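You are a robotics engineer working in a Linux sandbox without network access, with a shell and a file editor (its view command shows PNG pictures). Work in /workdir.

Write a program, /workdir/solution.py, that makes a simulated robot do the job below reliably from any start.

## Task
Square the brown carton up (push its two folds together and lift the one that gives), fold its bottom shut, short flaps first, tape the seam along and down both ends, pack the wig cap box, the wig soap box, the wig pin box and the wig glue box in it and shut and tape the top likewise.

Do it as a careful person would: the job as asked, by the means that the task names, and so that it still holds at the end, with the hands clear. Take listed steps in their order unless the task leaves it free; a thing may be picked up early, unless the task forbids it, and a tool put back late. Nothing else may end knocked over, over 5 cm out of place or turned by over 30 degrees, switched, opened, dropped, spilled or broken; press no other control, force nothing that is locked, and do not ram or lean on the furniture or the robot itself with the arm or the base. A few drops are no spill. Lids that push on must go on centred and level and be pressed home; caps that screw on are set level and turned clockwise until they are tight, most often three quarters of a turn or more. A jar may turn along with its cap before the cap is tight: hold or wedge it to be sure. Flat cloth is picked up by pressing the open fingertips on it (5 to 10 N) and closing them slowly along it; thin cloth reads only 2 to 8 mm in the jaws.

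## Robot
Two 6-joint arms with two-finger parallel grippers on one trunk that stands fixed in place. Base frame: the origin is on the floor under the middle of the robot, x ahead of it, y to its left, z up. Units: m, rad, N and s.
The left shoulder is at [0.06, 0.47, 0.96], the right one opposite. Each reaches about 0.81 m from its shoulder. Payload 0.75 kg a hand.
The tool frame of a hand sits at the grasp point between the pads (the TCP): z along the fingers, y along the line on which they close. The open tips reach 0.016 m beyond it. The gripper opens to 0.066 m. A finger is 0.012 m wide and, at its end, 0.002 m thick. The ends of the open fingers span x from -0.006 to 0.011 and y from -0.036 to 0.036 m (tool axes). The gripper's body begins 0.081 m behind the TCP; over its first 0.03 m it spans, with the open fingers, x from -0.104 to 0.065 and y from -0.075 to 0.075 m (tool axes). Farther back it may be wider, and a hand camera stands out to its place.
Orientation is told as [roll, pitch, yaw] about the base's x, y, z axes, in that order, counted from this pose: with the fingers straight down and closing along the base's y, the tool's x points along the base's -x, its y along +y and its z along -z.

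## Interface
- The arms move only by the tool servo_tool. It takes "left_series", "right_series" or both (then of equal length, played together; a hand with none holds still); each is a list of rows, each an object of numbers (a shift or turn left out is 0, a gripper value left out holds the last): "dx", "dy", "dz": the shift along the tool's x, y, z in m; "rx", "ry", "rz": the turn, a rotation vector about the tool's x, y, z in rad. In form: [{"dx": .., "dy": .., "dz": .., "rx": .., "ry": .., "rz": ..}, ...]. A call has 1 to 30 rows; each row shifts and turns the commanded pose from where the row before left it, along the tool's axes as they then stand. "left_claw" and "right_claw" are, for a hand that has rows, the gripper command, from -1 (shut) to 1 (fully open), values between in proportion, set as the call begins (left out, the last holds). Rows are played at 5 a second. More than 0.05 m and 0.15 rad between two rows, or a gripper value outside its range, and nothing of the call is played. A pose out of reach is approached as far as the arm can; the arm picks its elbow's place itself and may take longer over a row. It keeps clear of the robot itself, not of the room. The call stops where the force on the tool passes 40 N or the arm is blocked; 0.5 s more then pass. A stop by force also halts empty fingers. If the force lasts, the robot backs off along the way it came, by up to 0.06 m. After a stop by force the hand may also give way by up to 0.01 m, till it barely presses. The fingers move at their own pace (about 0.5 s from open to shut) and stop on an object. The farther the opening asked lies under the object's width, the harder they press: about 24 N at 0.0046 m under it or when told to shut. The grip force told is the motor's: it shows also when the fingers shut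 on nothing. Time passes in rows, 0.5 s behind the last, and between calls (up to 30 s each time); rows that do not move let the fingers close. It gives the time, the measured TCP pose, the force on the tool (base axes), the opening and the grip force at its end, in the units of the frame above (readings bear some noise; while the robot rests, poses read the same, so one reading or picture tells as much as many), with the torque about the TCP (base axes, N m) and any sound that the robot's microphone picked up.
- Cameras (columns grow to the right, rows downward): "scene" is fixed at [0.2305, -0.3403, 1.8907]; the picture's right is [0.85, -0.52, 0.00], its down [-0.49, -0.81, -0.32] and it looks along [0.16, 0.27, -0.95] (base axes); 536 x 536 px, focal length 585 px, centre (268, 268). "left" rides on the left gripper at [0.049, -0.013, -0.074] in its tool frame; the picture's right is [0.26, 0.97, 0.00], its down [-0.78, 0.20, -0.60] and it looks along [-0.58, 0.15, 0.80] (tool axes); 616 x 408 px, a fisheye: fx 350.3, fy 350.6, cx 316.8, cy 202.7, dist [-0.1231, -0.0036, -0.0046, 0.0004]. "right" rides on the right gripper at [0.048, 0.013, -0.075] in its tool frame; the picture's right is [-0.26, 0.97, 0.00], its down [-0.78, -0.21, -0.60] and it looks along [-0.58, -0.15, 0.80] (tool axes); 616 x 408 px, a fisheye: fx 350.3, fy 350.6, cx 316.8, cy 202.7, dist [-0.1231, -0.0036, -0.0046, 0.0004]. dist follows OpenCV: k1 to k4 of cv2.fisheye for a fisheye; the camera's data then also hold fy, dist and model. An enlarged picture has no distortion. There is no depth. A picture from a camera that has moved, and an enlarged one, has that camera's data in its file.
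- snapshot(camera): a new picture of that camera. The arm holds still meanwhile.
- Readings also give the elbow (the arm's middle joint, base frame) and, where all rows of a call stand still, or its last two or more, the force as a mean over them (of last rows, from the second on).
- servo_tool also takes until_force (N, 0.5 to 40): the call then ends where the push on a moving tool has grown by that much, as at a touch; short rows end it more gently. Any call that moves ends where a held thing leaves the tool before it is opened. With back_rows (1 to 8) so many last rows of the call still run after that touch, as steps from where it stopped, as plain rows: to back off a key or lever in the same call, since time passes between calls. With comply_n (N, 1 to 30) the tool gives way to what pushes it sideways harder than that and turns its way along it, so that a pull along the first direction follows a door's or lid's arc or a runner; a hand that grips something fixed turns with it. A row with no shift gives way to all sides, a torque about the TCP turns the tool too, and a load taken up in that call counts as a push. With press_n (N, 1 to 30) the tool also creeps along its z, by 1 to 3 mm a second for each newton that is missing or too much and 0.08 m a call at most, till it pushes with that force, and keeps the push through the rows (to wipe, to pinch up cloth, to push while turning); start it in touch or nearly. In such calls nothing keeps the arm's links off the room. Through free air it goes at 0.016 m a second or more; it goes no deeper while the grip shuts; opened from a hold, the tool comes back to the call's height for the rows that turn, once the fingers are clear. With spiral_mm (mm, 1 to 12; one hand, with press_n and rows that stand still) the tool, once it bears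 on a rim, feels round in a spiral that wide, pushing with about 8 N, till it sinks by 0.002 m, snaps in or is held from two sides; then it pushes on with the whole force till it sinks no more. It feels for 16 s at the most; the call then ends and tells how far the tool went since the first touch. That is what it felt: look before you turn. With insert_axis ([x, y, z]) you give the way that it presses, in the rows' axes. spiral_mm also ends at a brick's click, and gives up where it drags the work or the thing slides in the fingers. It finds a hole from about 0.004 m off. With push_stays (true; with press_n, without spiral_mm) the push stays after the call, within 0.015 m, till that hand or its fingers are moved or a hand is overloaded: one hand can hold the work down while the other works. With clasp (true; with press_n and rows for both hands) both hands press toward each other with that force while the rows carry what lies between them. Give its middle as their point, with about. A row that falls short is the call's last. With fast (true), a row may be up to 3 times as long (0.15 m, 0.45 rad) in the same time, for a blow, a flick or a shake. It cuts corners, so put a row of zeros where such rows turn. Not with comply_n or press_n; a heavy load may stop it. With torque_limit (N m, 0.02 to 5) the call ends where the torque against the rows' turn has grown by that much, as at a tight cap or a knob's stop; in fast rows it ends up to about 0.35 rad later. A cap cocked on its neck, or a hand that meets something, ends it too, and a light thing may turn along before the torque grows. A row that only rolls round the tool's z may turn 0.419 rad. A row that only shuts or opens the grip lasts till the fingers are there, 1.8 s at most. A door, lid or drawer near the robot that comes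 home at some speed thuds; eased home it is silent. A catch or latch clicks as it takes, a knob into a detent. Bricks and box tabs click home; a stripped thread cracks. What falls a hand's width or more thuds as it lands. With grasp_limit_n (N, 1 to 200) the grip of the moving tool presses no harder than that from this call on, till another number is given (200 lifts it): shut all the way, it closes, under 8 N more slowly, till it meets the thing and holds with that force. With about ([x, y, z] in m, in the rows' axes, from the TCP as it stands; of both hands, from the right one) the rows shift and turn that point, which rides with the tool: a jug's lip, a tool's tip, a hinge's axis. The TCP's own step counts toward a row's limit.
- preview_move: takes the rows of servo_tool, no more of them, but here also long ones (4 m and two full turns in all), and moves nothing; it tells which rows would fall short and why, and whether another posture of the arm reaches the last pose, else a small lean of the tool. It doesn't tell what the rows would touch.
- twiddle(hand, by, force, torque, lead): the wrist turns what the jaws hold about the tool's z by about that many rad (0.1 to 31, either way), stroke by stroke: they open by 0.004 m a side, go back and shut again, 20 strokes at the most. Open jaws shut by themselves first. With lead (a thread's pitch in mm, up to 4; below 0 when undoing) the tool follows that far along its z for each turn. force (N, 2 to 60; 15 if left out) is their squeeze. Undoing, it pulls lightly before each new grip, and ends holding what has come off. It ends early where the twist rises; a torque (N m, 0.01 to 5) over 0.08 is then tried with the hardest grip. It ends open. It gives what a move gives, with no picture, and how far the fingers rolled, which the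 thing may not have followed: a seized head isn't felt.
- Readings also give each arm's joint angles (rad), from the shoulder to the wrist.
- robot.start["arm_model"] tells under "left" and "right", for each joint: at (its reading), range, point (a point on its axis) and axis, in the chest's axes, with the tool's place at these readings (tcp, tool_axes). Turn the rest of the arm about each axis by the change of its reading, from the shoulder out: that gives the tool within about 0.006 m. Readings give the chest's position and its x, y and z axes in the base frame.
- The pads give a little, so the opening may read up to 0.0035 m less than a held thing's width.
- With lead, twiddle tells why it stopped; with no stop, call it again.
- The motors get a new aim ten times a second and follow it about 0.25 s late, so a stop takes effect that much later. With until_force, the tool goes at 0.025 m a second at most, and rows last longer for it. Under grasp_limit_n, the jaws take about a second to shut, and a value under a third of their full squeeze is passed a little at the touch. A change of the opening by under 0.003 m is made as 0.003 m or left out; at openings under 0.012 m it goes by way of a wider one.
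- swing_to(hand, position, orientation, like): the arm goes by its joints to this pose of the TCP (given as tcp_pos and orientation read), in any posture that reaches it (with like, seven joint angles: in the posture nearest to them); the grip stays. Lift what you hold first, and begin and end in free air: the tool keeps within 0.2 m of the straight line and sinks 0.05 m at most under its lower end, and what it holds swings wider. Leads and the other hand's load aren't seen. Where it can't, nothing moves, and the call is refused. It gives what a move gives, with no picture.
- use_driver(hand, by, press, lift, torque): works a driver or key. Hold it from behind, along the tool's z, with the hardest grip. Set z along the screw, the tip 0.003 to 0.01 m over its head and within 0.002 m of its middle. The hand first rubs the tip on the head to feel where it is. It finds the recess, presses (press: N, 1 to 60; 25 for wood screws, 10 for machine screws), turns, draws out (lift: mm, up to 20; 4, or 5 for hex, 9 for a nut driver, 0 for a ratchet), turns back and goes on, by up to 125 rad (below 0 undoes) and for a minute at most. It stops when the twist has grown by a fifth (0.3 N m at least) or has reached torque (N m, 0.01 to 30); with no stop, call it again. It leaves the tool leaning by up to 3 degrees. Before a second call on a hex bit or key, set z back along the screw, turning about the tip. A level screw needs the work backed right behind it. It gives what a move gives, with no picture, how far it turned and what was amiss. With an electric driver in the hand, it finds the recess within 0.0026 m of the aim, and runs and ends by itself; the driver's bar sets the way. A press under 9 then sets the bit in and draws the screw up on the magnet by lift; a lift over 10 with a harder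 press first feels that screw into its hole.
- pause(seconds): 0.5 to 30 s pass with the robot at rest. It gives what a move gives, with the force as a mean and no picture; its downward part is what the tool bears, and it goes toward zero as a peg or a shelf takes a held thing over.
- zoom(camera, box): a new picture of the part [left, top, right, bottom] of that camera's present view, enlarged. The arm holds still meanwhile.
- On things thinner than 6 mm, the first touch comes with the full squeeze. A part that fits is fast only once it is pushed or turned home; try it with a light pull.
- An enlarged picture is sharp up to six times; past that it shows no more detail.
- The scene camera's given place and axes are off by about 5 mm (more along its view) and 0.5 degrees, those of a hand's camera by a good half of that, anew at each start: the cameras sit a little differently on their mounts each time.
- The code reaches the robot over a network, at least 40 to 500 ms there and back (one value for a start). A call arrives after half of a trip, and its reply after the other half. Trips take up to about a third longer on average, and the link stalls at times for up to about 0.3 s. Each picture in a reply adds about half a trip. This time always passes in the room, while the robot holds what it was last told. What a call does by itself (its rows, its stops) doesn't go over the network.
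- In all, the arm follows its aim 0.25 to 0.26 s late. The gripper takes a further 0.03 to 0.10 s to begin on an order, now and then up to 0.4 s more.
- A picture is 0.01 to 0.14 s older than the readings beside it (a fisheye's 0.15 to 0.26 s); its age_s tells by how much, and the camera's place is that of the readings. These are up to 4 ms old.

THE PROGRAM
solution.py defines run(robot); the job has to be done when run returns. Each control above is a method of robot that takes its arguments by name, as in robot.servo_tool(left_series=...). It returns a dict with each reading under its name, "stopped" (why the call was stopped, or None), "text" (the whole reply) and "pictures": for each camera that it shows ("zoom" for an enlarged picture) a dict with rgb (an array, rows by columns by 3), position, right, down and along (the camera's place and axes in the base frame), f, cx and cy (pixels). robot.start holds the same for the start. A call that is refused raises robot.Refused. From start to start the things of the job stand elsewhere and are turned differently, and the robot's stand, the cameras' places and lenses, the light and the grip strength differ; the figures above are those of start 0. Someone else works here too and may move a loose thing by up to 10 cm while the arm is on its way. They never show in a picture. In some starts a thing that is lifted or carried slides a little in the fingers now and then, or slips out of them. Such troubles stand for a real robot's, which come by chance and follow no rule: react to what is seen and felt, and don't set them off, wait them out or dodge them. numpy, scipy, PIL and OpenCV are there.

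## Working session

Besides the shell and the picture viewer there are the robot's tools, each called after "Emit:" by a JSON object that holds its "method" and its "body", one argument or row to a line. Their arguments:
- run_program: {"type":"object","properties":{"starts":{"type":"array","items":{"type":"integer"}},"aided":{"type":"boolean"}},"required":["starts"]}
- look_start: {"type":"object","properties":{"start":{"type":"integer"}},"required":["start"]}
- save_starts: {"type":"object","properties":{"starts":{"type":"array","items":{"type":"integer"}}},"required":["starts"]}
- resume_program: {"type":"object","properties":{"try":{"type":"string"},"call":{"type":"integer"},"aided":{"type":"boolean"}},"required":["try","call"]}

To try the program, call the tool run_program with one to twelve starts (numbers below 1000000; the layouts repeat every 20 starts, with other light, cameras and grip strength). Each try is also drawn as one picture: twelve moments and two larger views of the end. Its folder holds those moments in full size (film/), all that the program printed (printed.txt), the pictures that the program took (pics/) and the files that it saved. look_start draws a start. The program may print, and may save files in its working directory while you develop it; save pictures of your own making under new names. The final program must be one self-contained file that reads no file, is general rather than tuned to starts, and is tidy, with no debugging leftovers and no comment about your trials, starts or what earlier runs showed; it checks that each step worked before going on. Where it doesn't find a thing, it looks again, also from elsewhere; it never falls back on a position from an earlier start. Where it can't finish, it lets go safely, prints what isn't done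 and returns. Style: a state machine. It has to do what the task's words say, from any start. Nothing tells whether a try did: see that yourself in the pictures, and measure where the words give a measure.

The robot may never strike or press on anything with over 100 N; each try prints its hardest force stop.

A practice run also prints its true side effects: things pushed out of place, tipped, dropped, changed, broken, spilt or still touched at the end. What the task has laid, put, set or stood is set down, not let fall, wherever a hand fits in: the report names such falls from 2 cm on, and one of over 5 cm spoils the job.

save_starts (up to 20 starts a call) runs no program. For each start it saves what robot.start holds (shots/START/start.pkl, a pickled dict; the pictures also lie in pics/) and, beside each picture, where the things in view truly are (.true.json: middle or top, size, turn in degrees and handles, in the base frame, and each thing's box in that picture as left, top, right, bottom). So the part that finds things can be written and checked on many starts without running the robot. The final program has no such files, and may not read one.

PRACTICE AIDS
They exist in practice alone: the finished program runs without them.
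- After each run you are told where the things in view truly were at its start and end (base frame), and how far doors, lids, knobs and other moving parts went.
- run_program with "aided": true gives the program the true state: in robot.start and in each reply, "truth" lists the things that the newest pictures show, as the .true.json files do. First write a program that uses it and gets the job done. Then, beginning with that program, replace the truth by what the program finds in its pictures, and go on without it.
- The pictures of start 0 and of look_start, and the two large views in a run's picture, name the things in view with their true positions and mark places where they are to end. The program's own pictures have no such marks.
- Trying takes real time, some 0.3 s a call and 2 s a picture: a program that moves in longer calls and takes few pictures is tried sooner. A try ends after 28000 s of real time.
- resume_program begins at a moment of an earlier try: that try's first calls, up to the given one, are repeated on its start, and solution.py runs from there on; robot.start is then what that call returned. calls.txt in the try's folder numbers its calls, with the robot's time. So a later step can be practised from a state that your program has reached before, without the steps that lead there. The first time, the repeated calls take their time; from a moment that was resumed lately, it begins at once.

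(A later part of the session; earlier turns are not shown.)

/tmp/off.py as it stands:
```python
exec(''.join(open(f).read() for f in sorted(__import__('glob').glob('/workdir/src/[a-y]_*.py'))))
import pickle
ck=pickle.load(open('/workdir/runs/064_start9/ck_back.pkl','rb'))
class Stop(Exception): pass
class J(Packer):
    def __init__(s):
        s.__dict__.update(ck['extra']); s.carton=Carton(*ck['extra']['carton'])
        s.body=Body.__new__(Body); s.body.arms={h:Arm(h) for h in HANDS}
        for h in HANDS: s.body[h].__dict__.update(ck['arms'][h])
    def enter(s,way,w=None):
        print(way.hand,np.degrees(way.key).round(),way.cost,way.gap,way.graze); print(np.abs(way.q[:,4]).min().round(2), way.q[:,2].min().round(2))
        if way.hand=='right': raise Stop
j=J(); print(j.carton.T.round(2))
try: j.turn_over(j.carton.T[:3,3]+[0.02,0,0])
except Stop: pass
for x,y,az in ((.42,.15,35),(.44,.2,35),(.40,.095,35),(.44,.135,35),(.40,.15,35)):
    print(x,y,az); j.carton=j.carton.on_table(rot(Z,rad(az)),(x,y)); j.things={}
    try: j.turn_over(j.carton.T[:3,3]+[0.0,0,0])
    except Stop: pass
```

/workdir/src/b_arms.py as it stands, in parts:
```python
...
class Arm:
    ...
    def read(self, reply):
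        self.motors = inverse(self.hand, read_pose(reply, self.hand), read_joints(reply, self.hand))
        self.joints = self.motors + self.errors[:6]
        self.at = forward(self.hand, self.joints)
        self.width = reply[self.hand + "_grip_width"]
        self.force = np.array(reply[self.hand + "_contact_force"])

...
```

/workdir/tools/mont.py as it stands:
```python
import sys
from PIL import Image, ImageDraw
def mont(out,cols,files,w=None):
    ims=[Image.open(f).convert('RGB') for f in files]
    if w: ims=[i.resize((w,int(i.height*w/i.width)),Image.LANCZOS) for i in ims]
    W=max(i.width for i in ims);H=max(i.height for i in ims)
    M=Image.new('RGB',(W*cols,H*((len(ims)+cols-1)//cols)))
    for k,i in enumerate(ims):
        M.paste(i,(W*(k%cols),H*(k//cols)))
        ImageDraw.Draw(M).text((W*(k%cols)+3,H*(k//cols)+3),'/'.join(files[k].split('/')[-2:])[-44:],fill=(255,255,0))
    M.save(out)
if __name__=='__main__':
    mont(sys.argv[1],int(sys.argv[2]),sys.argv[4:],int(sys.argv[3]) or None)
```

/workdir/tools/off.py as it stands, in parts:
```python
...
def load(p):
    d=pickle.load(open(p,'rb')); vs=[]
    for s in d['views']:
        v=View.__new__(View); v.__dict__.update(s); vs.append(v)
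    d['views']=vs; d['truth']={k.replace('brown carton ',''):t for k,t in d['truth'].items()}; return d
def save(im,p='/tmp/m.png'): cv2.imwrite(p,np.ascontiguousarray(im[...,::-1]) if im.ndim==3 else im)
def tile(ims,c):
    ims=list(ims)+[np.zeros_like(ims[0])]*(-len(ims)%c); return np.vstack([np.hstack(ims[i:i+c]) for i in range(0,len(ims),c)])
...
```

```bash
cd /workdir; cat exp/dev.py exp/dev2.py exp/w5.py tools/mk.py tools/off.py tools/lg.sh tools/seq.py; cat /tmp/v3.py; ls /tmp/*.py keep keep/views
```

```text
# ---- DEV
import pickle, time, base64, zlib
np.set_printoptions(precision=4, suppress=True, linewidth=200)
LOG = open('log.txt', 'w')
BODY = []
def log(*a):
    print(*a, file=LOG); LOG.flush()
KNOWN = ('time', 'tcp_pos', 'orientation', 'contact_force', 'mean force', 'wrist_torque', 'grip_width', 'grip_force', 'joint angles', '_elbow', "z of", 'chest position', 'chest axes', 'taken', 'stops so far')
class Spy:
    def __init__(self, robot, n=0):
        self.r = robot; self.start = robot.start; self.n = n; self.Refused = robot.Refused
        self.truth = {}; self.hist = []; self.t = 0; self.see(robot.start); self.shots = []
    def see(self, r):
        self.t = r.get('time', self.t)
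        self.fresh = {t['name'].replace('brown carton ', ''): t for t in r.get('truth', [])}
        self.truth.update(self.fresh)
    def __getattr__(self, k):
        f = getattr(self.r, k)
        def g(**kw):
            r = f(**kw); self.n += 1; self.see(r)
            extra = [l for l in r['text'].split('\n') if not l.split(':')[0].endswith(KNOWN) and 'of its own' not in l]
            if extra: log('  .. call', self.n, k, extra)
            arms = {h: dict(BODY[0][h].__dict__) for h in HANDS} if BODY else None
            with open('hist.pkl', 'ab') as o: pickle.dump((self.n, k, {a: b for a, b in r.items() if a not in ('pictures',)}, arms), o)
            return r
        return g
def flaps(robot):
    return ' '.join('%s=%.4g' % (''.join(w[0] for w in k.split()), v['now']) for k, v in sorted(robot.fresh.items()) if 'now' in v and not (k in ('back wall', 'right wall') and 'left wall' in robot.fresh) and (abs(v['now']) > 0.6))
def thing(robot, k):
    t = robot.truth.get(k)
    return None if t is None else '%s%s y%s t%s' % ('' if k in robot.fresh else 'OLD', t.get('centre', t.get('top')), t.get('yaw'), t.get('tilt'))
def status(b, tag=''):
    r = b.robot
    I = lambda v: ','.join('%d' % round(x) for x in v)
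    log('[%d t%.0f] %s' % (r.n, r.t, tag), ' '.join('%s %s m %s F %s w%.0f' % (h[0].upper(), I(b[h].at[:3, 3] * 1000), I(b[h].miss() * 1000), I(b[h].force), b[h].width * 1000) for h in HANDS if b[h].goal is not None), '|', flaps(r), thing(r, 'brown carton') or '')
def shot(b, name, at=None, size=0.25, cam='scene'):
    from PIL import Image, ImageDraw
    r = b.robot
    if at is None:
        p = r.snapshot(camera=cam)['pictures'][cam]
    else:
        c = SCENE; d = np.array(at) - c['position']; z = d @ c['along']
        u, v = c['cx'] + c['f'] * (d @ c['right']) / z, c['cy'] + c['f'] * (d @ c['down']) / z; h = min(size * c['f'] / z, 267)
        u, v = np.clip(u, h, 536 - h), np.clip(v, h, 536 - h)
        p = r.zoom(camera='scene', box=[int(u - h), int(v - h), int(u + h), int(v + h)])['pictures']['zoom']
    Image.fromarray(p['rgb']).save('s%03d_%s.png' % (r.n, name))
    return p
def checkpoint(b, name, extra=None):
    pickle.dump(dict(n=b.robot.n, arms={h: b[h].__dict__ for h in HANDS}, scene={k: v for k, v in SCENE.items() if k != 'rgb'}, extra=extra, truth=b.robot.truth), open('ck_%s.pkl' % name, 'wb'))
    log('== checkpoint', name, b.robot.n)
def begin(robot):
    global SCENE
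    if CK is None:
        b = Body(Spy(robot)); SCENE = robot.start['pictures']['scene']; BODY.append(b); return b, None
    ck = pickle.loads(zlib.decompress(base64.b64decode(CK)))
    b = Body.__new__(Body); b.robot = Spy(robot, ck['n']); b.arms = {h: Arm(h) for h in HANDS}
    for h in HANDS: b[h].__dict__.update(ck['arms'][h])
    SCENE = ck['scene']; b.robot.truth = {**ck['truth'], **b.robot.truth}
    BODY.append(b)
    return b, ck['extra']
def gun_truth(robot, hint=None):
    t = robot.truth['red tape gun']; c = np.array(t['centre']); d = np.array(t['handles'][0]) - c
    if hint is None: return pose(c, rot(Z, rad(t['yaw'])))
    def f(v):
        R = rot(v) @ hint
        return np.r_[(R @ [-0.0935, -0.0175, 0] - d) / 0.001, (np.degrees(np.arccos(np.clip(R[2, 2], -1, 1))) - t['tilt']) / 0.5, (R[:, 1] - hint[:, 1]) * 3]
    return pose(c, rot(least_squares(f, np.zeros(3)).x) @ hint)
def gstat(b, tag, hand='left', quiet=False):
    t = b.robot.truth['red tape gun']; A = b[hand].at; d = unit(np.array(t['centre']) - t['handles'][0]); y = A[:3, 1]
    x = unit(d - y * (d @ y)); G = gun_truth(b.robot, np.column_stack([x, y, np.cross(x, y)])); T = inv(A) @ G
    gx, gy = T[:3, 0], T[:3, 1]
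    if not quiet: status(b, tag)
    log('     gun%s tcp-in-gun %s pivot %.0f play %.1f twist %.1f roller %s foot %.3f grip %.0f' % ('' if 'red tape gun' in b.robot.fresh else ' OLD', (inv(T)[:3, 3] * 1000).round(), np.degrees(np.arctan2(gx[2], -gx[0])), np.degrees(np.arcsin(gx[1])), np.degrees(np.arcsin(T[1, 2])), (apply(G, [0.1415, -0.0505, 0.003]) * 1000).round(), t['foot_top_z'][0], b.reply[hand + '_grip_force']))
    return G
HOLD = pose([-0.106, -0.0175, -0.006], np.column_stack([-Z, Y, X]))
def gun_at(p, beta, t, n=Z):
    c, s = np.cos(rad(beta)), np.sin(rad(beta)); x, y = -(c * t + s * n), c * n - s * t
    R = np.column_stack([x, y, np.cross(x, y)])
    return pose(p - R @ ROLLER, R) @ HOLD
LIKE = np.array([0, 0, 1.5, 0, 1.5, 0])
LAST = [None]
def carton_truth(robot, guess=None):
    F = robot.fresh; flaps = np.zeros(8); corner = None
    SIM = dict(lower='bottom', upper='top')
    for i, (w, e) in enumerate(FLAPS):
        t = robot.truth.get('%s %s flap' % (w, SIM[e]))
        if t: flaps[i] = rad(t['now'])
    for src in (robot.truth, F):
        for k in ('back wall', 'right wall', 'left wall'):
            if k in src: corner = rad(180 - src[k]['now'] if k == 'back wall' else src[k]['now'])
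    guess = guess if guess is not None else LAST[0].T if LAST[0] is not None else pose([0.45, 0.1, 0.75], np.column_stack([Y, Z, X]))
    def make(v): return Carton(pose(guess[:3, 3] + v[:3], rot(v[3:]) @ guess[:3, :3]), corner, flaps)
    def f(v):
        c = make(v); r = [v * 1e-4]
        for k, (T, half) in c.panels().items():
            name = 'brown carton' if k == 'front' else k + ' wall' if isinstance(k, str) else '%s %s flap' % (k[0], SIM[k[1]])
            if name in F:
                r.append(T[:3, 3] - F[name]['centre'])
                if 'pivot' in F[name] and not isinstance(k, str): r.append(T[:3, 3] - T[:3, 1] * FLAP / 2 - F[name]['pivot'])
        return np.concatenate(r)
    s = least_squares(f, np.zeros(6)); c = make(s.x); c.err = np.abs(s.fun).max(); LAST[0] = c
    return c
def cstat(b, tag='', quiet=False):
    c = carton_truth(b.robot); I = lambda v: ','.join('%d' % round(x) for x in v); R = c.T[:3, :3]
    if not quiet:
        r = b.robot; log('[%d t%.0f] %s' % (r.n, r.t, tag), ' '.join('%s %s m %s F %s w%.0f' % (h[0].upper(), I(b[h].at[:3, 3] * 1000), I(b[h].miss() * 1000), I(b[h].force), b[h].width * 1000) for h in HANDS if b[h].goal is not None))
    log('     carton %s ex az%.0f el%.0f ez %s corner %.1f bottom %s top %s (err %.0f n%d)' % (I(c.T[:3, 3] * 1000), np.degrees(np.arctan2(R[1, 0], R[0, 0])), np.degrees(np.arcsin(R[2, 0])), I(R[:, 2] * 100), np.degrees(c.corner), I(np.degrees(c.flaps[:4])), I(np.degrees(c.flaps[4:])), c.err * 1000, sum('flap' in k or 'wall' in k for k in b.robot.fresh)))
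    return c
def statics(robot):
    out = {}
    for k, t in robot.truth.items():
        if k.startswith('wig') or 'tray' in k or k == 'red tape gun':
            if abs(t['centre'][2] - 0.76) < 0.03: out[k.replace('packing', 'gun')] = (pose(t['centre'], rot(Z, rad(t['yaw']))), np.array(t['size']) / 2)
    return out
def dev(cls):
    class Dev(cls):
        def __init__(self, robot):
            b, extra = begin(robot)
            cls.__init__(self, b.robot) if CK is None else None
            self.robot, self.body = b.robot, b
            if isinstance(extra, dict):
                state = dict(extra); LAST[0] = Carton(state.pop('LAST'))
                if state.get('carton') is not None: state['carton'] = Carton(*state['carton'])
                self.__dict__.update(state)
            else:
                self.things, self.carton, self.loads = statics(b.robot), None, {hand: np.zeros((0, 4)) for hand in HANDS}
                if extra is not None: LAST[0] = Carton(extra[-1] if isinstance(extra, tuple) else extra)
        def note(self, *w): log('   ', *w)
        def check(self, tag): return cstat(self.body, tag)
        def true_carton(self, tag='', snap=True):
            if snap: self.robot.snapshot(camera='scene')
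            if LAST[0] is not None and self.carton is not None:
                cands = [self.carton.T @ np.diag(d) for d in ([1., 1, 1, 1], [1., -1, -1, 1], [-1., -1, 1, 1], [-1., 1, -1, 1])]
                fits = [carton_truth(self.robot, T) for T in cands]; LAST[0] = min(fits, key=lambda c: c.err)
            k = cstat(self.body, tag)
            if k.T[2, 2] < -0.7: k = k.flipped()
            if k.T[:3, 0] @ [0.6, 0.8, 0] < 0: k = Carton(k.T @ np.diag([-1., -1, 1, 1]), k.corner, k.flaps[[2, 3, 0, 1, 6, 7, 4, 5]])
            self.carton = k
            return k
        def save(self, name):
            state = {k: v for k, v in self.__dict__.items() if k not in ('robot', 'body')}
            if self.carton is not None: state['carton'] = (self.carton.T, self.carton.corner, self.carton.flaps)
            checkpoint(self.body, name, dict(state, LAST=LAST[0].T if LAST[0] is not None else pose()))
        def shot(self, name='s', size=0.25):
            shot(self.body, name, self.carton.T[:3, 3] + 0.04 * Z, size); self.robot.snapshot(camera='scene')
    return Dev
def gun_now(j, hand='left'):
    b = j.body; t = b.robot.truth['red tape gun']; A = b[hand].at; d = unit(np.array(t['centre']) - t['handles'][0]); y = A[:3, 1]
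    x = unit(d - y * (d @ y)); return gun_truth(b.robot, np.column_stack([x, y, np.cross(x, y)]))
def gcheck(j, tag):
    b = j.body; G = gun_now(j); T = inv(b['left'].at) @ G; I = lambda v: ','.join('%d' % round(x) for x in v)
    S = seam_frame(j.carton); L = inv(S) @ G
    log('[%d t%.0f] %s' % (b.robot.n, b.robot.t, tag), ' '.join('%s m %s F %s w%.1f' % (h[0].upper(), I(S[:3, :3].T @ b[h].miss() * 1000), I(S[:3, :3].T @ b[h].force), b[h].width * 1000) for h in HANDS),
        '| gun%s pinch %s pivot %.0f play %.1f roller %s lean %.0f axis %s' % ('' if 'red tape gun' in b.robot.fresh else ' OLD', I(apply(inv(T), [0, 0, TIP - 0.004]) * 1000), np.degrees(np.arctan2(T[2, 0], -T[0, 0])), np.degrees(np.arcsin(T[1, 0])),
        I(apply(L, ROLLER) * 1000), np.degrees(np.arctan2(-L[0, 0], -L[2, 0])), I(L[:3, 2] * 57.3)), 'own %.0f %.0f' % (np.degrees(np.arctan2(G[2, 1], -G[2, 0])), np.degrees(np.arcsin(G[2, 2]))), 'grip %.1f' % b.reply['left_grip_force'])
    return G
Taper.gcheck = gcheck
def measure_gun(j):
    j.robot.snapshot(camera='right')
    T = inv(j.body['left'].at) @ gun_now(j)
    j.carry(np.arctan2(T[2, 0], -T[0, 0]) % (2 * np.pi), apply(inv(T), [0, 0, TIP - 0.004])); log('   measured', np.degrees(j.pivot), j.pinch)
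Taper.measure_gun = measure_gun
def tape_view(j):
    b = j.body; S = seam_frame(j.carton)
    b.move(0.15, left=j.gun_at(-0.02, 0.1, 0, HANGS))
    V = S @ tip_pose(np.array([0.2, 0.0, 0.03]), rot(Y, rad(35)) @ aim(-Z, -Y))
    b.move(right=V, claws=dict(right=JAW)); shot(b, 'r', cam='right'); j.check('')
    shot(b, 's', S[:3, 3], 0.2)
def bcheck(j, name, tag):
    t = j.robot.truth[name]; I = lambda v: ','.join('%d' % round(x) for x in v); b = j.body
    k = cstat(b, tag); A = b['right'].at
    T = k.T if k.T[:3, 0] @ j.carton.T[:3, 0] > 0 else k.T @ np.diag([-1., -1, 1, 1])
    log('     %s%s in carton %s in tool %s yaw %s tilt %s foot %s' % (name, '' if name in j.robot.fresh else ' OLD', I(apply(inv(T), t['centre']) * 1000), I(apply(inv(A), t['centre']) * 1000), t['yaw'], t.get('tilt'), t.get('foot_top_z')))
Packer.bcheck = bcheck
def dump_views(j, name, views, **more):
    pickle.dump(dict(views=[dict(v.__dict__) for v in views], truth=dict(j.robot.truth), fresh=list(j.robot.fresh), errors={h: j.body[h].errors for h in HANDS},
                     joints={h: (j.body[h].joints, j.body[h].width) for h in HANDS}, **more), open('v_%s.pkl' % name, 'wb'))

def see(j, name, hands=HANDS, ck=True):
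    views = j.carton_views(hands); belief = j.carton
    k = j.true_carton(name)
    dump_views(j, '%03d_%s' % (j.robot.n, name), views, carton=(k.T, k.corner, k.flaps), belief=(belief.T, belief.corner, belief.flaps), things=j.things)
    if ck: j.save(name)
    return k
def survey(j):
    views, points = j.calibrate(); r = j.robot
    r.snapshot(camera='scene'); dump_views(j, 'cal', views, points=points)
    j.things = statics(r); j.things['leaflet'] = leaning_sheet(points); log(j.things.keys(), j.things['leaflet'])
    c = np.array(r.truth['left wall']['centre']) - [0, 0.035, 0]
    LAST[0] = j.carton = Carton(pose([c[0], c[1] - 0.075, 0.746], LYING), rad(2))
    return c
def flat_shift(j, c):
    edge = j.things['order tray'][0][1, 3] + 0.075
    return np.array([np.clip(c[0], 0.39, 0.43) - c[0], max(0, edge + 0.03 - (c[1] - 0.26)), 0])
def run(robot):
    j = dev(Packer)(robot); b = j.body; r = j.robot
    tape = j.free_place([0.39, 0.105], SEAM)
    j.shift_carton(tape, SEAM); see(j, 'home')
    j.fold_short(146, 18); see(j, 'short2')
    j.fold_long(); see(j, 'long2')
    j.fetch_gun(gun_truth(r)); j.true_carton('gun'); j.save('gun')
    j.lay_tape(); j.save('taped')
    j.park('right'); j.true_carton('taped')
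    j.return_gun(); see(j, 'end')
# usage: mk.py EXPFILE [RUN CKNAME]
import sys,glob,base64,zlib,pickle
src=''.join(open(f).read() for f in sorted(glob.glob('src/[a-y]_*.py')))
ck='None'
if len(sys.argv)>2:
    run=glob.glob('runs/%s*'%sys.argv[2])[0]
    raw=open('%s/ck_%s.pkl'%(run,sys.argv[3]),'rb').read()
    ck=repr(base64.b64encode(zlib.compress(raw)).decode())
    print('resume',run,'call',pickle.loads(raw)['n'])
out=src+open('exp/dev.py').read()+open('exp/dev2.py').read()+'CK = %s\n'%ck+open(sys.argv[1]).read()
compile(out,'solution.py','exec')
open('solution.py','w').write(out)
# offline access to the sources and to dumped views
import sys,glob,pickle,time
exec(''.join(open(f).read() for f in sorted(glob.glob('/workdir/src/[a-y]_*.py'))))
np.set_printoptions(precision=3,suppress=True,linewidth=200)
def load(p):
    d=pickle.load(open(p,'rb')); vs=[]
    for s in d['views']:
        v=View.__new__(View); v.__dict__.update(s); vs.append(v)
    d['views']=vs; d['truth']={k.replace('brown carton ',''):t for k,t in d['truth'].items()}; return d
def save(im,p='/tmp/m.png'): cv2.imwrite(p,np.ascontiguousarray(im[...,::-1]) if im.ndim==3 else im)
def tile(ims,c):
    ims=list(ims)+[np.zeros_like(ims[0])]*(-len(ims)%c); return np.vstack([np.hstack(ims[i:i+c]) for i in range(0,len(ims),c)])
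def draw(v,blocks,col=(0,255,0),im=None):
    im=v.rgb.copy() if im is None else im; p,s=rims(blocks,v.T[:3,3]); ok=in_sight(p,v.T[:3,3],blocks)
    for a in v.pixels(p[ok]): cv2.circle(im,tuple(int(x*8) for x in a),6,col,-1,cv2.LINE_AA,3)
    return im
def kdiff(a,b):
    return '%s az %.1f co %.1f fl %s'%(((a.T[:3,3]-b.T[:3,3])*1000).round(1),np.degrees(wrap(np.arctan2(a.T[1,0],a.T[0,0])-np.arctan2(b.T[1,0],b.T[0,0]))),np.degrees(a.corner-b.corner),np.degrees(a.flaps-b.flaps)[4:].round())
#!/bin/bash
# short form of the last run's log
N=${N:-300} /workdir/tools/last.sh $1 | grep -v -E "^    travel|checkpoint" | sed -E 's/ F [-0-9,]+//g; s/ \(err.*//; s/ \[[-0-9. ]+\] \[[-0-9. ]+\]$//; s/ el-?0 ez 0,0,-?100//' | cut -c1-${W2:-180}
def sequence(j):
    c=j.L['c']; edge=j.things['order tray'][0][1,3]+0.075
    tape=j.free_place([0.39,0.105],SEAM)
    pk=j.free_place([0.39,0.0],0)
    if V: print(tape,pk)
    d=np.array([np.clip(c[0],0.39,0.43)-c[0], max(0,edge+0.03-(c[1]-0.26)),0])
    if np.abs(d).max()>0.012: j.step('drag_flat',d)
    j.step("park","left"); j.step("park","right"); j.step("square")
    j.step('turn_up',tape)
    def shut():
        j.step('fold_short'); j.step('fold_long')
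        G=j.things['red tape gun'][0]
        j.step('fetch_gun',G); j.step('lay_tape'); j.carton=j.carton.folded(('front','back'),np.pi/2); j.step('return_gun')
    shut()
    j.step('turn_over',tape+[0.01,0])
    j.step('shift_carton',pk,rad(0))
    j.step('spread_flaps'); j.park('left')
    for name in BOXES: j.step('pack',name)
    j.step('shift_carton',tape,SEAM)
    shut()
exec(open('/workdir/tools/off.py').read())
ims=[]
for f in ('keep/cal_9.pkl','keep/cal_3.pkl'):
    d=load(f); vs=d['views']; t0=time.time()
    G={h:white_balance([v for v in vs if v.hand==h]) for h in HANDS}; print(G)
    P=plan_places(0.75,0.0015); tot=0; cnt=0
    for v in vs:
        v.gains=G[v.hand]; n,t,l=colours(v)
        ok=cv2.erode(((np.abs(n)<0.1)&(t<0.14)|(l<-0.9)).astype(np.uint8)&(cv2.morphologyEx(greyish(v).astype(np.uint8),cv2.MORPH_OPEN,disc(5))==0),disc(3)).astype(np.float32)
        px=v.pixels(P); L=read_out(l,px); W=read_out(ok,px); dist=np.linalg.norm(P-v.T[:3,3],axis=-1); W=W*((v.T[2,3]-0.75)/dist)**2/dist**2
        D=cv2.morphologyEx(L,cv2.MORPH_BLACKHAT,disc(4)); tot=tot+W*np.minimum(D,0.5); cnt=cnt+W
    M=tot/(cnt+0.5); print(time.time()-t0)
    im=np.repeat(np.clip(255-M*1000,0,255).astype(np.uint8)[...,None],3,2)
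    c=np.array(d['truth']['left wall']['centre'])-[0,0.035,0]
    for p in [c+[0.1265*s,y,0] for s in (-1,1) for y in (0.11,-0.04,-0.26)]+[d['truth'][k]['centre'] for k in d['truth'] if 'tray' in k]:
        cv2.circle(im,(int((p[1]+.6)/.0015),int((p[0]-.15)/.0015)),2,(255,0,0),-1)
    ims.append(im)
save(cv2.resize(tile(ims,1),None,fx=1.5,fy=1.5))
/tmp/a.py
/tmp/b.py
/tmp/c.py
/tmp/card.py
/tmp/chk.py
/tmp/design.py
/tmp/g.py
/tmp/h.py
/tmp/h44.py
/tmp/h45.py
/tmp/j.py
/tmp/leaf.py
/tmp/leaf2.py
/tmp/off.py
/tmp/off2.py
/tmp/opt.py
/tmp/ov.py
/tmp/scan.py
/tmp/scan2.py
/tmp/scan3.py
/tmp/study.py
/tmp/study2.py
/tmp/t.py
/tmp/tab.py
/tmp/v.py
/tmp/v2.py
/tmp/v3.py

keep:
082_start4
082_start9
cal_3.pkl
cal_9.pkl
views

keep/views:
084_start9_v_057_flat.pkl
084_start9_v_cal.pkl
085_start9_v_089_square.pkl
085_start9_v_107_legs.pkl
085_start9_v_124_short.pkl
085_start9_v_140_long.pkl
v_200_back.pkl
v_226_upright.pkl
v_243_shifted.pkl
v_259_spread.pkl
v_321_packed.pkl
v_339_home.pkl
v_356_short2.pkl
v_372_long2.pkl
v_435_end.pkl
```

```bash
cd /workdir; python3 - <<'E'
exec(open('/workdir/tools/off.py').read())
d=load('keep/cal_9.pkl'); vs=d['views']
save(tile([cv2.resize(v.rgb,None,fx=0.6,fy=0.6,interpolation=cv2.INTER_AREA) for v in vs],4))
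print(len(vs), [k for k in d['truth']])
E
ls runs | tail -5; ls shots/9 shots/9/pics
```

```text
18 ['brown carton', 'wig cap box', 'inside', 'wig soap box', 'wig pin box', 'wig glue box', 'left bottom flap', 'front bottom flap', 'left wall', 'back bottom flap', 'order tray', 'back wall', 'left top flap', 'front top flap', 'back top flap', 'red tape gun', 'packing tray', 'right wall', 'right bottom flap', 'right top flap']
085_start9
086_start9
087_start9
088_start9
089_start9
shots/9:
pics
start.pkl

shots/9/pics:
000_left.json
000_left.png
000_left.true.json
000_right.json
000_right.png
000_right.true.json
000_scene.json
000_scene.png
000_scene.true.json
```

View /tmp/m.png

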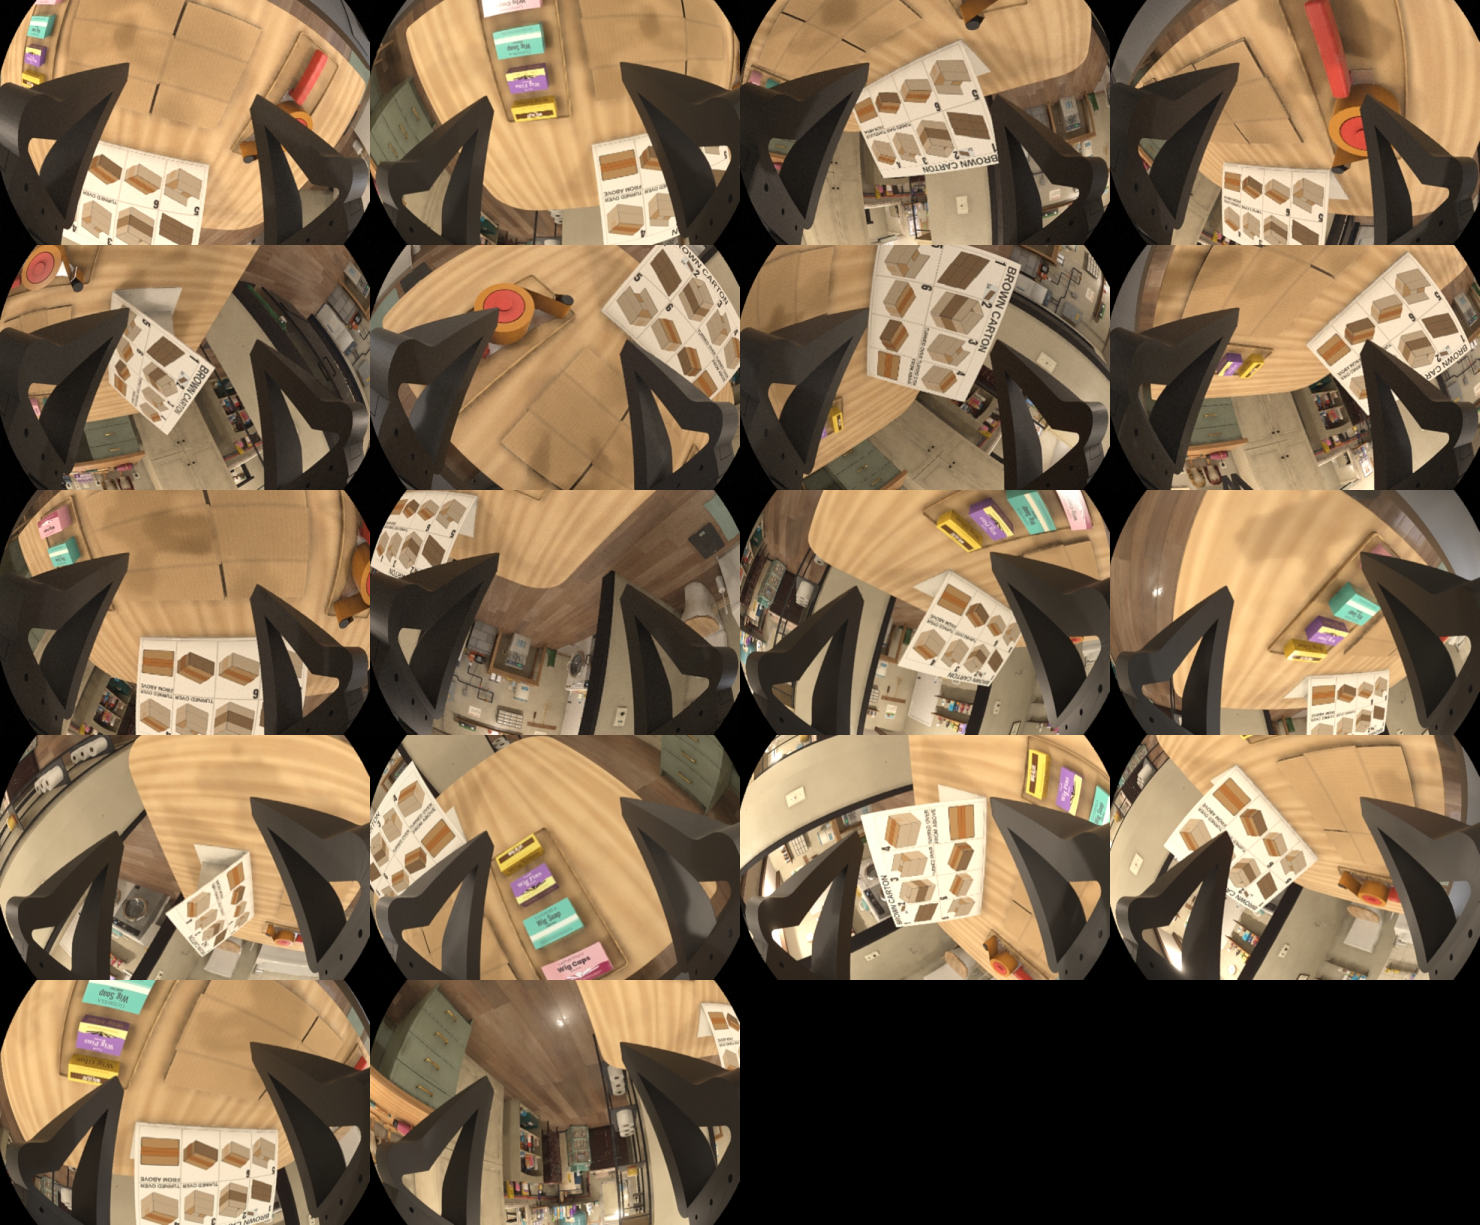

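```bash
cd /workdir; ls runs/089_start9 runs/089_start9/pics runs/087_start9/pics | head -80; cat runs/089_start9/printed.txt | head; du -sh runs keep; cat tools/last.sh; cat tools/dry.py
```

```text
runs/087_start9/pics:
170_scene.json
170_scene.png
184_scene.json
184_scene.png
185_right.json
185_right.png
215_scene.json
215_scene.png
216_right.json
216_right.png
233_left.json
233_left.png
234_right.json
234_right.png
235_scene.json
235_scene.png

runs/089_start9:
calls.txt
ck_corner.pkl
ck_end.pkl
ck_gun.pkl
ck_home.pkl
ck_long2.pkl
ck_ready.pkl
ck_short2.pkl
ck_taped.pkl
film
film.png
hist.pkl
log.txt
pics
printed.txt
solution.py
v_339_home.pkl
v_356_short2.pkl
v_372_long2.pkl
v_435_end.pkl

runs/089_start9/pics:
368_scene.json
368_scene.png
384_left.json
384_left.png
386_right.json
386_right.png
387_scene.json
387_scene.png
403_left.json
403_left.png
404_right.json
404_right.png
405_scene.json
405_scene.png
419_left.json
419_left.png
420_right.json
420_right.png
421_scene.json
421_scene.png
434_scene.json
434_scene.png
435_right.json
435_right.png
466_scene.json
466_scene.png
467_right.json
467_right.png
483_left.json
483_left.png
484_right.json
484_right.png
485_scene.json
485_scene.png
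741M	runs
210M	keep
#!/bin/bash
# print log of the last run and build a montage of its dev shots
d=$(ls -d runs/* | tail -1); [ -n "$1" ] && d=$(ls -d runs/$1* | tail -1)
echo $d; cut -c1-260 $d/log.txt | tail -${N:-70}
python3 -c "from PIL import Image; Image.new(\"RGB\",(8,8)).save(\"/tmp/m.png\")"
fs=$(ls $d/s[0-9]*.png 2>/dev/null); [ -n "$fs" ] && python3 tools/mont.py /tmp/m.png ${C:-4} ${W:-420} $fs
# offline dry run of the motion plan: dry.py LAYOUT... ; V=1 for all notes
import sys,glob,pickle,time,os
exec(''.join(open(f).read() for f in sorted(glob.glob('/workdir/src/[a-em-r]_*.py'))))
np.set_printoptions(precision=3,suppress=True,linewidth=200)
LAY=pickle.load(open('/workdir/tools/layouts.pkl','rb')); V=int(os.environ.get('V',0))
MOUNT={h:pose([0.049,-0.013*SIDE[h],-0.074],Rotation.from_matrix(np.column_stack([[0.26*SIDE[h],0.97,0],[-0.78,0.205*SIDE[h],-0.6],[-0.58,0.15*SIDE[h],0.8]])).as_matrix()) for h in HANDS}
class Rob:
    class Refused(Exception): pass
    t=0
    def pause(s,seconds): s.t+=seconds+.3
class DryBody(Body):
    def swing(self,hand,T,like=None):
        a=self[hand]; q=inverse(hand,T,a.joints if like is None else like)
        self.robot.t+=1+np.abs(q-a.joints).max()/0.9
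        self.J.seen(hand,np.linspace(a.joints,q,12),'swing')
        a.at,a.joints=T,q; a.restart(T)
    def move(self,speed=0.12,claws=None,push=None,rows=1,**paths):
        self.tr={h:[] for h in HANDS}
        Body.move(self,speed,claws,push,rows,**paths)
    def play(self,commands,claws,**o):
        n=len(next(iter(commands.values()))); self.robot.t+=0.2*n+0.8*(1+(n-1)//30)
        for h in commands:
            a=self[h]; a.at,a.joints=a.goal,a.q
            if h in claws: a.width=claws[h]
            if TR[h]: self.J.seen(h,np.array(TR[h]),'move'); TR[h].clear()
    def settle(self,*a,**k): self.robot.t+=1.2
    def touch(self,hand,way,most,first=0,**k):
        self.robot.t+=4; return shifted(self[hand].goal,way*0.012)
TR={h:[] for h in HANDS}
_cf=Arm.command_for
def cf(self,T):
    r=_cf(self,T); TR[self.hand].append(self.q); return r
Arm.command_for=cf
def leaflet(a,b):
    a,b=np.r_[a,TABLE],np.r_[b,TABLE]; u=unit(a-b); n=np.cross(u,Z); up=n*0.5+Z*0.866
    return pose((a+b)/2+0.1485*up,np.column_stack([u,up,np.cross(u,up)])),np.array([.21,.1485,.004])
class Dry(Packer):
    def __init__(s,n):
        L=LAY[n]; r=Rob(); r.start=L['start']; s.robot=r; s.body=DryBody(r); s.body.J=s; s.L=L
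        s.things={k:(pose(c,rot(Z,rad(y))),np.array(z)/2) for k,(c,y,z) in L['things'].items()}
        s.things['leaflet']=leaflet(*L['leaf']); s.loads={h:np.zeros((0,4)) for h in HANDS}
        s.carton=Carton(pose(L['c']+[0,-.075,.0035],LYING),rad(1.5)); s.lines=[]; s.low={}
        s.mounts={h:MOUNT[h] for h in HANDS}
        for h in HANDS: s.body.swing(h,s.body[h].at)
        for h in HANDS: TR[h].clear()
    def seen(s,h,Q,how):
        T=np.array([forward(h,q) for q in Q]); sh=s.shape(h)
        for name,b in list(s.things.items())+[('trunk',TRUNK[0])]:
            if name in TRAYS: continue
            g=gaps(h,Q,T,sh,parts(name,*b)).min(); s.low[h[0]+':'+name]=min(s.low.get(h[0]+':'+name,1),g)
        g=gaps(h,Q[-1:],T[-1:],sh,s.arm(other(h))).min(); s.low['arms']=min(s.low.get('arms',1),g)
        s.low[h[0]+':elbow']=min(s.low.get(h[0]+':elbow',1),(Q[:,2].min()-STRETCHED)/10)
    def note(s,*w):
        if V: print('     ',*w)
        if w[0]=='travel': s.lines.append(('t'+w[1][0],w[2]))
        elif w[0] in HANDS: s.lines.append((w[0][0].upper(),float(w[2].split()[1])))
    def check(s,*a): pass
    gcheck=bcheck=measure_gun=save=check
    def step(s,name,*a):
        s.lines=[]; s.low={}; t0=time.process_time(); r0=s.robot.t; err=''
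        try: getattr(s,name)(*a)
        except Trouble as e: err='FAIL '+str(e)
        bad=['%s %.0f'%x for x in s.lines if x[1]>(12 if x[0][0]!='t' else 9)]+['%s %.0f'%(k,v*1000) for k,v in s.low.items() if v<0.012]
        if V or bad or err: print('  %-13s %3.0fs cpu %.1f'%(name+(a[0][3:7] if name=='pack' else ''),s.robot.t-r0,time.process_time()-t0),'; '.join(bad),err)
        if err: raise Trouble(err)
exec(open('/workdir/tools/seq.py').read())
if __name__=='__main__':
    for n in map(int,sys.argv[1:] or range(20)):
        j=Dry(n); print('layout',n,j.L['c'][:2]); t0=time.process_time()
        try: sequence(j)
        except Trouble: pass
        print('  total %.0f s, cpu %.0f'%(j.robot.t,time.process_time()-t0))
```

```bash
cd /workdir; cat runs/089_start9/calls.txt | sed -n '430,470p' | cut -c1-100 | grep -n snap; python3 tools/mont.py /tmp/m.png 3 500 runs/089_start9/pics/435_right.png runs/089_start9/pics/467_right.png runs/089_start9/pics/483_left.png runs/089_start9/pics/484_right.png runs/089_start9/pics/466_scene.png runs/089_start9/pics/485_scene.png
```

```text
4:433 711.7 s snapshot
5:434 712.0 s snapshot
6:435 712.2 s snapshot
```

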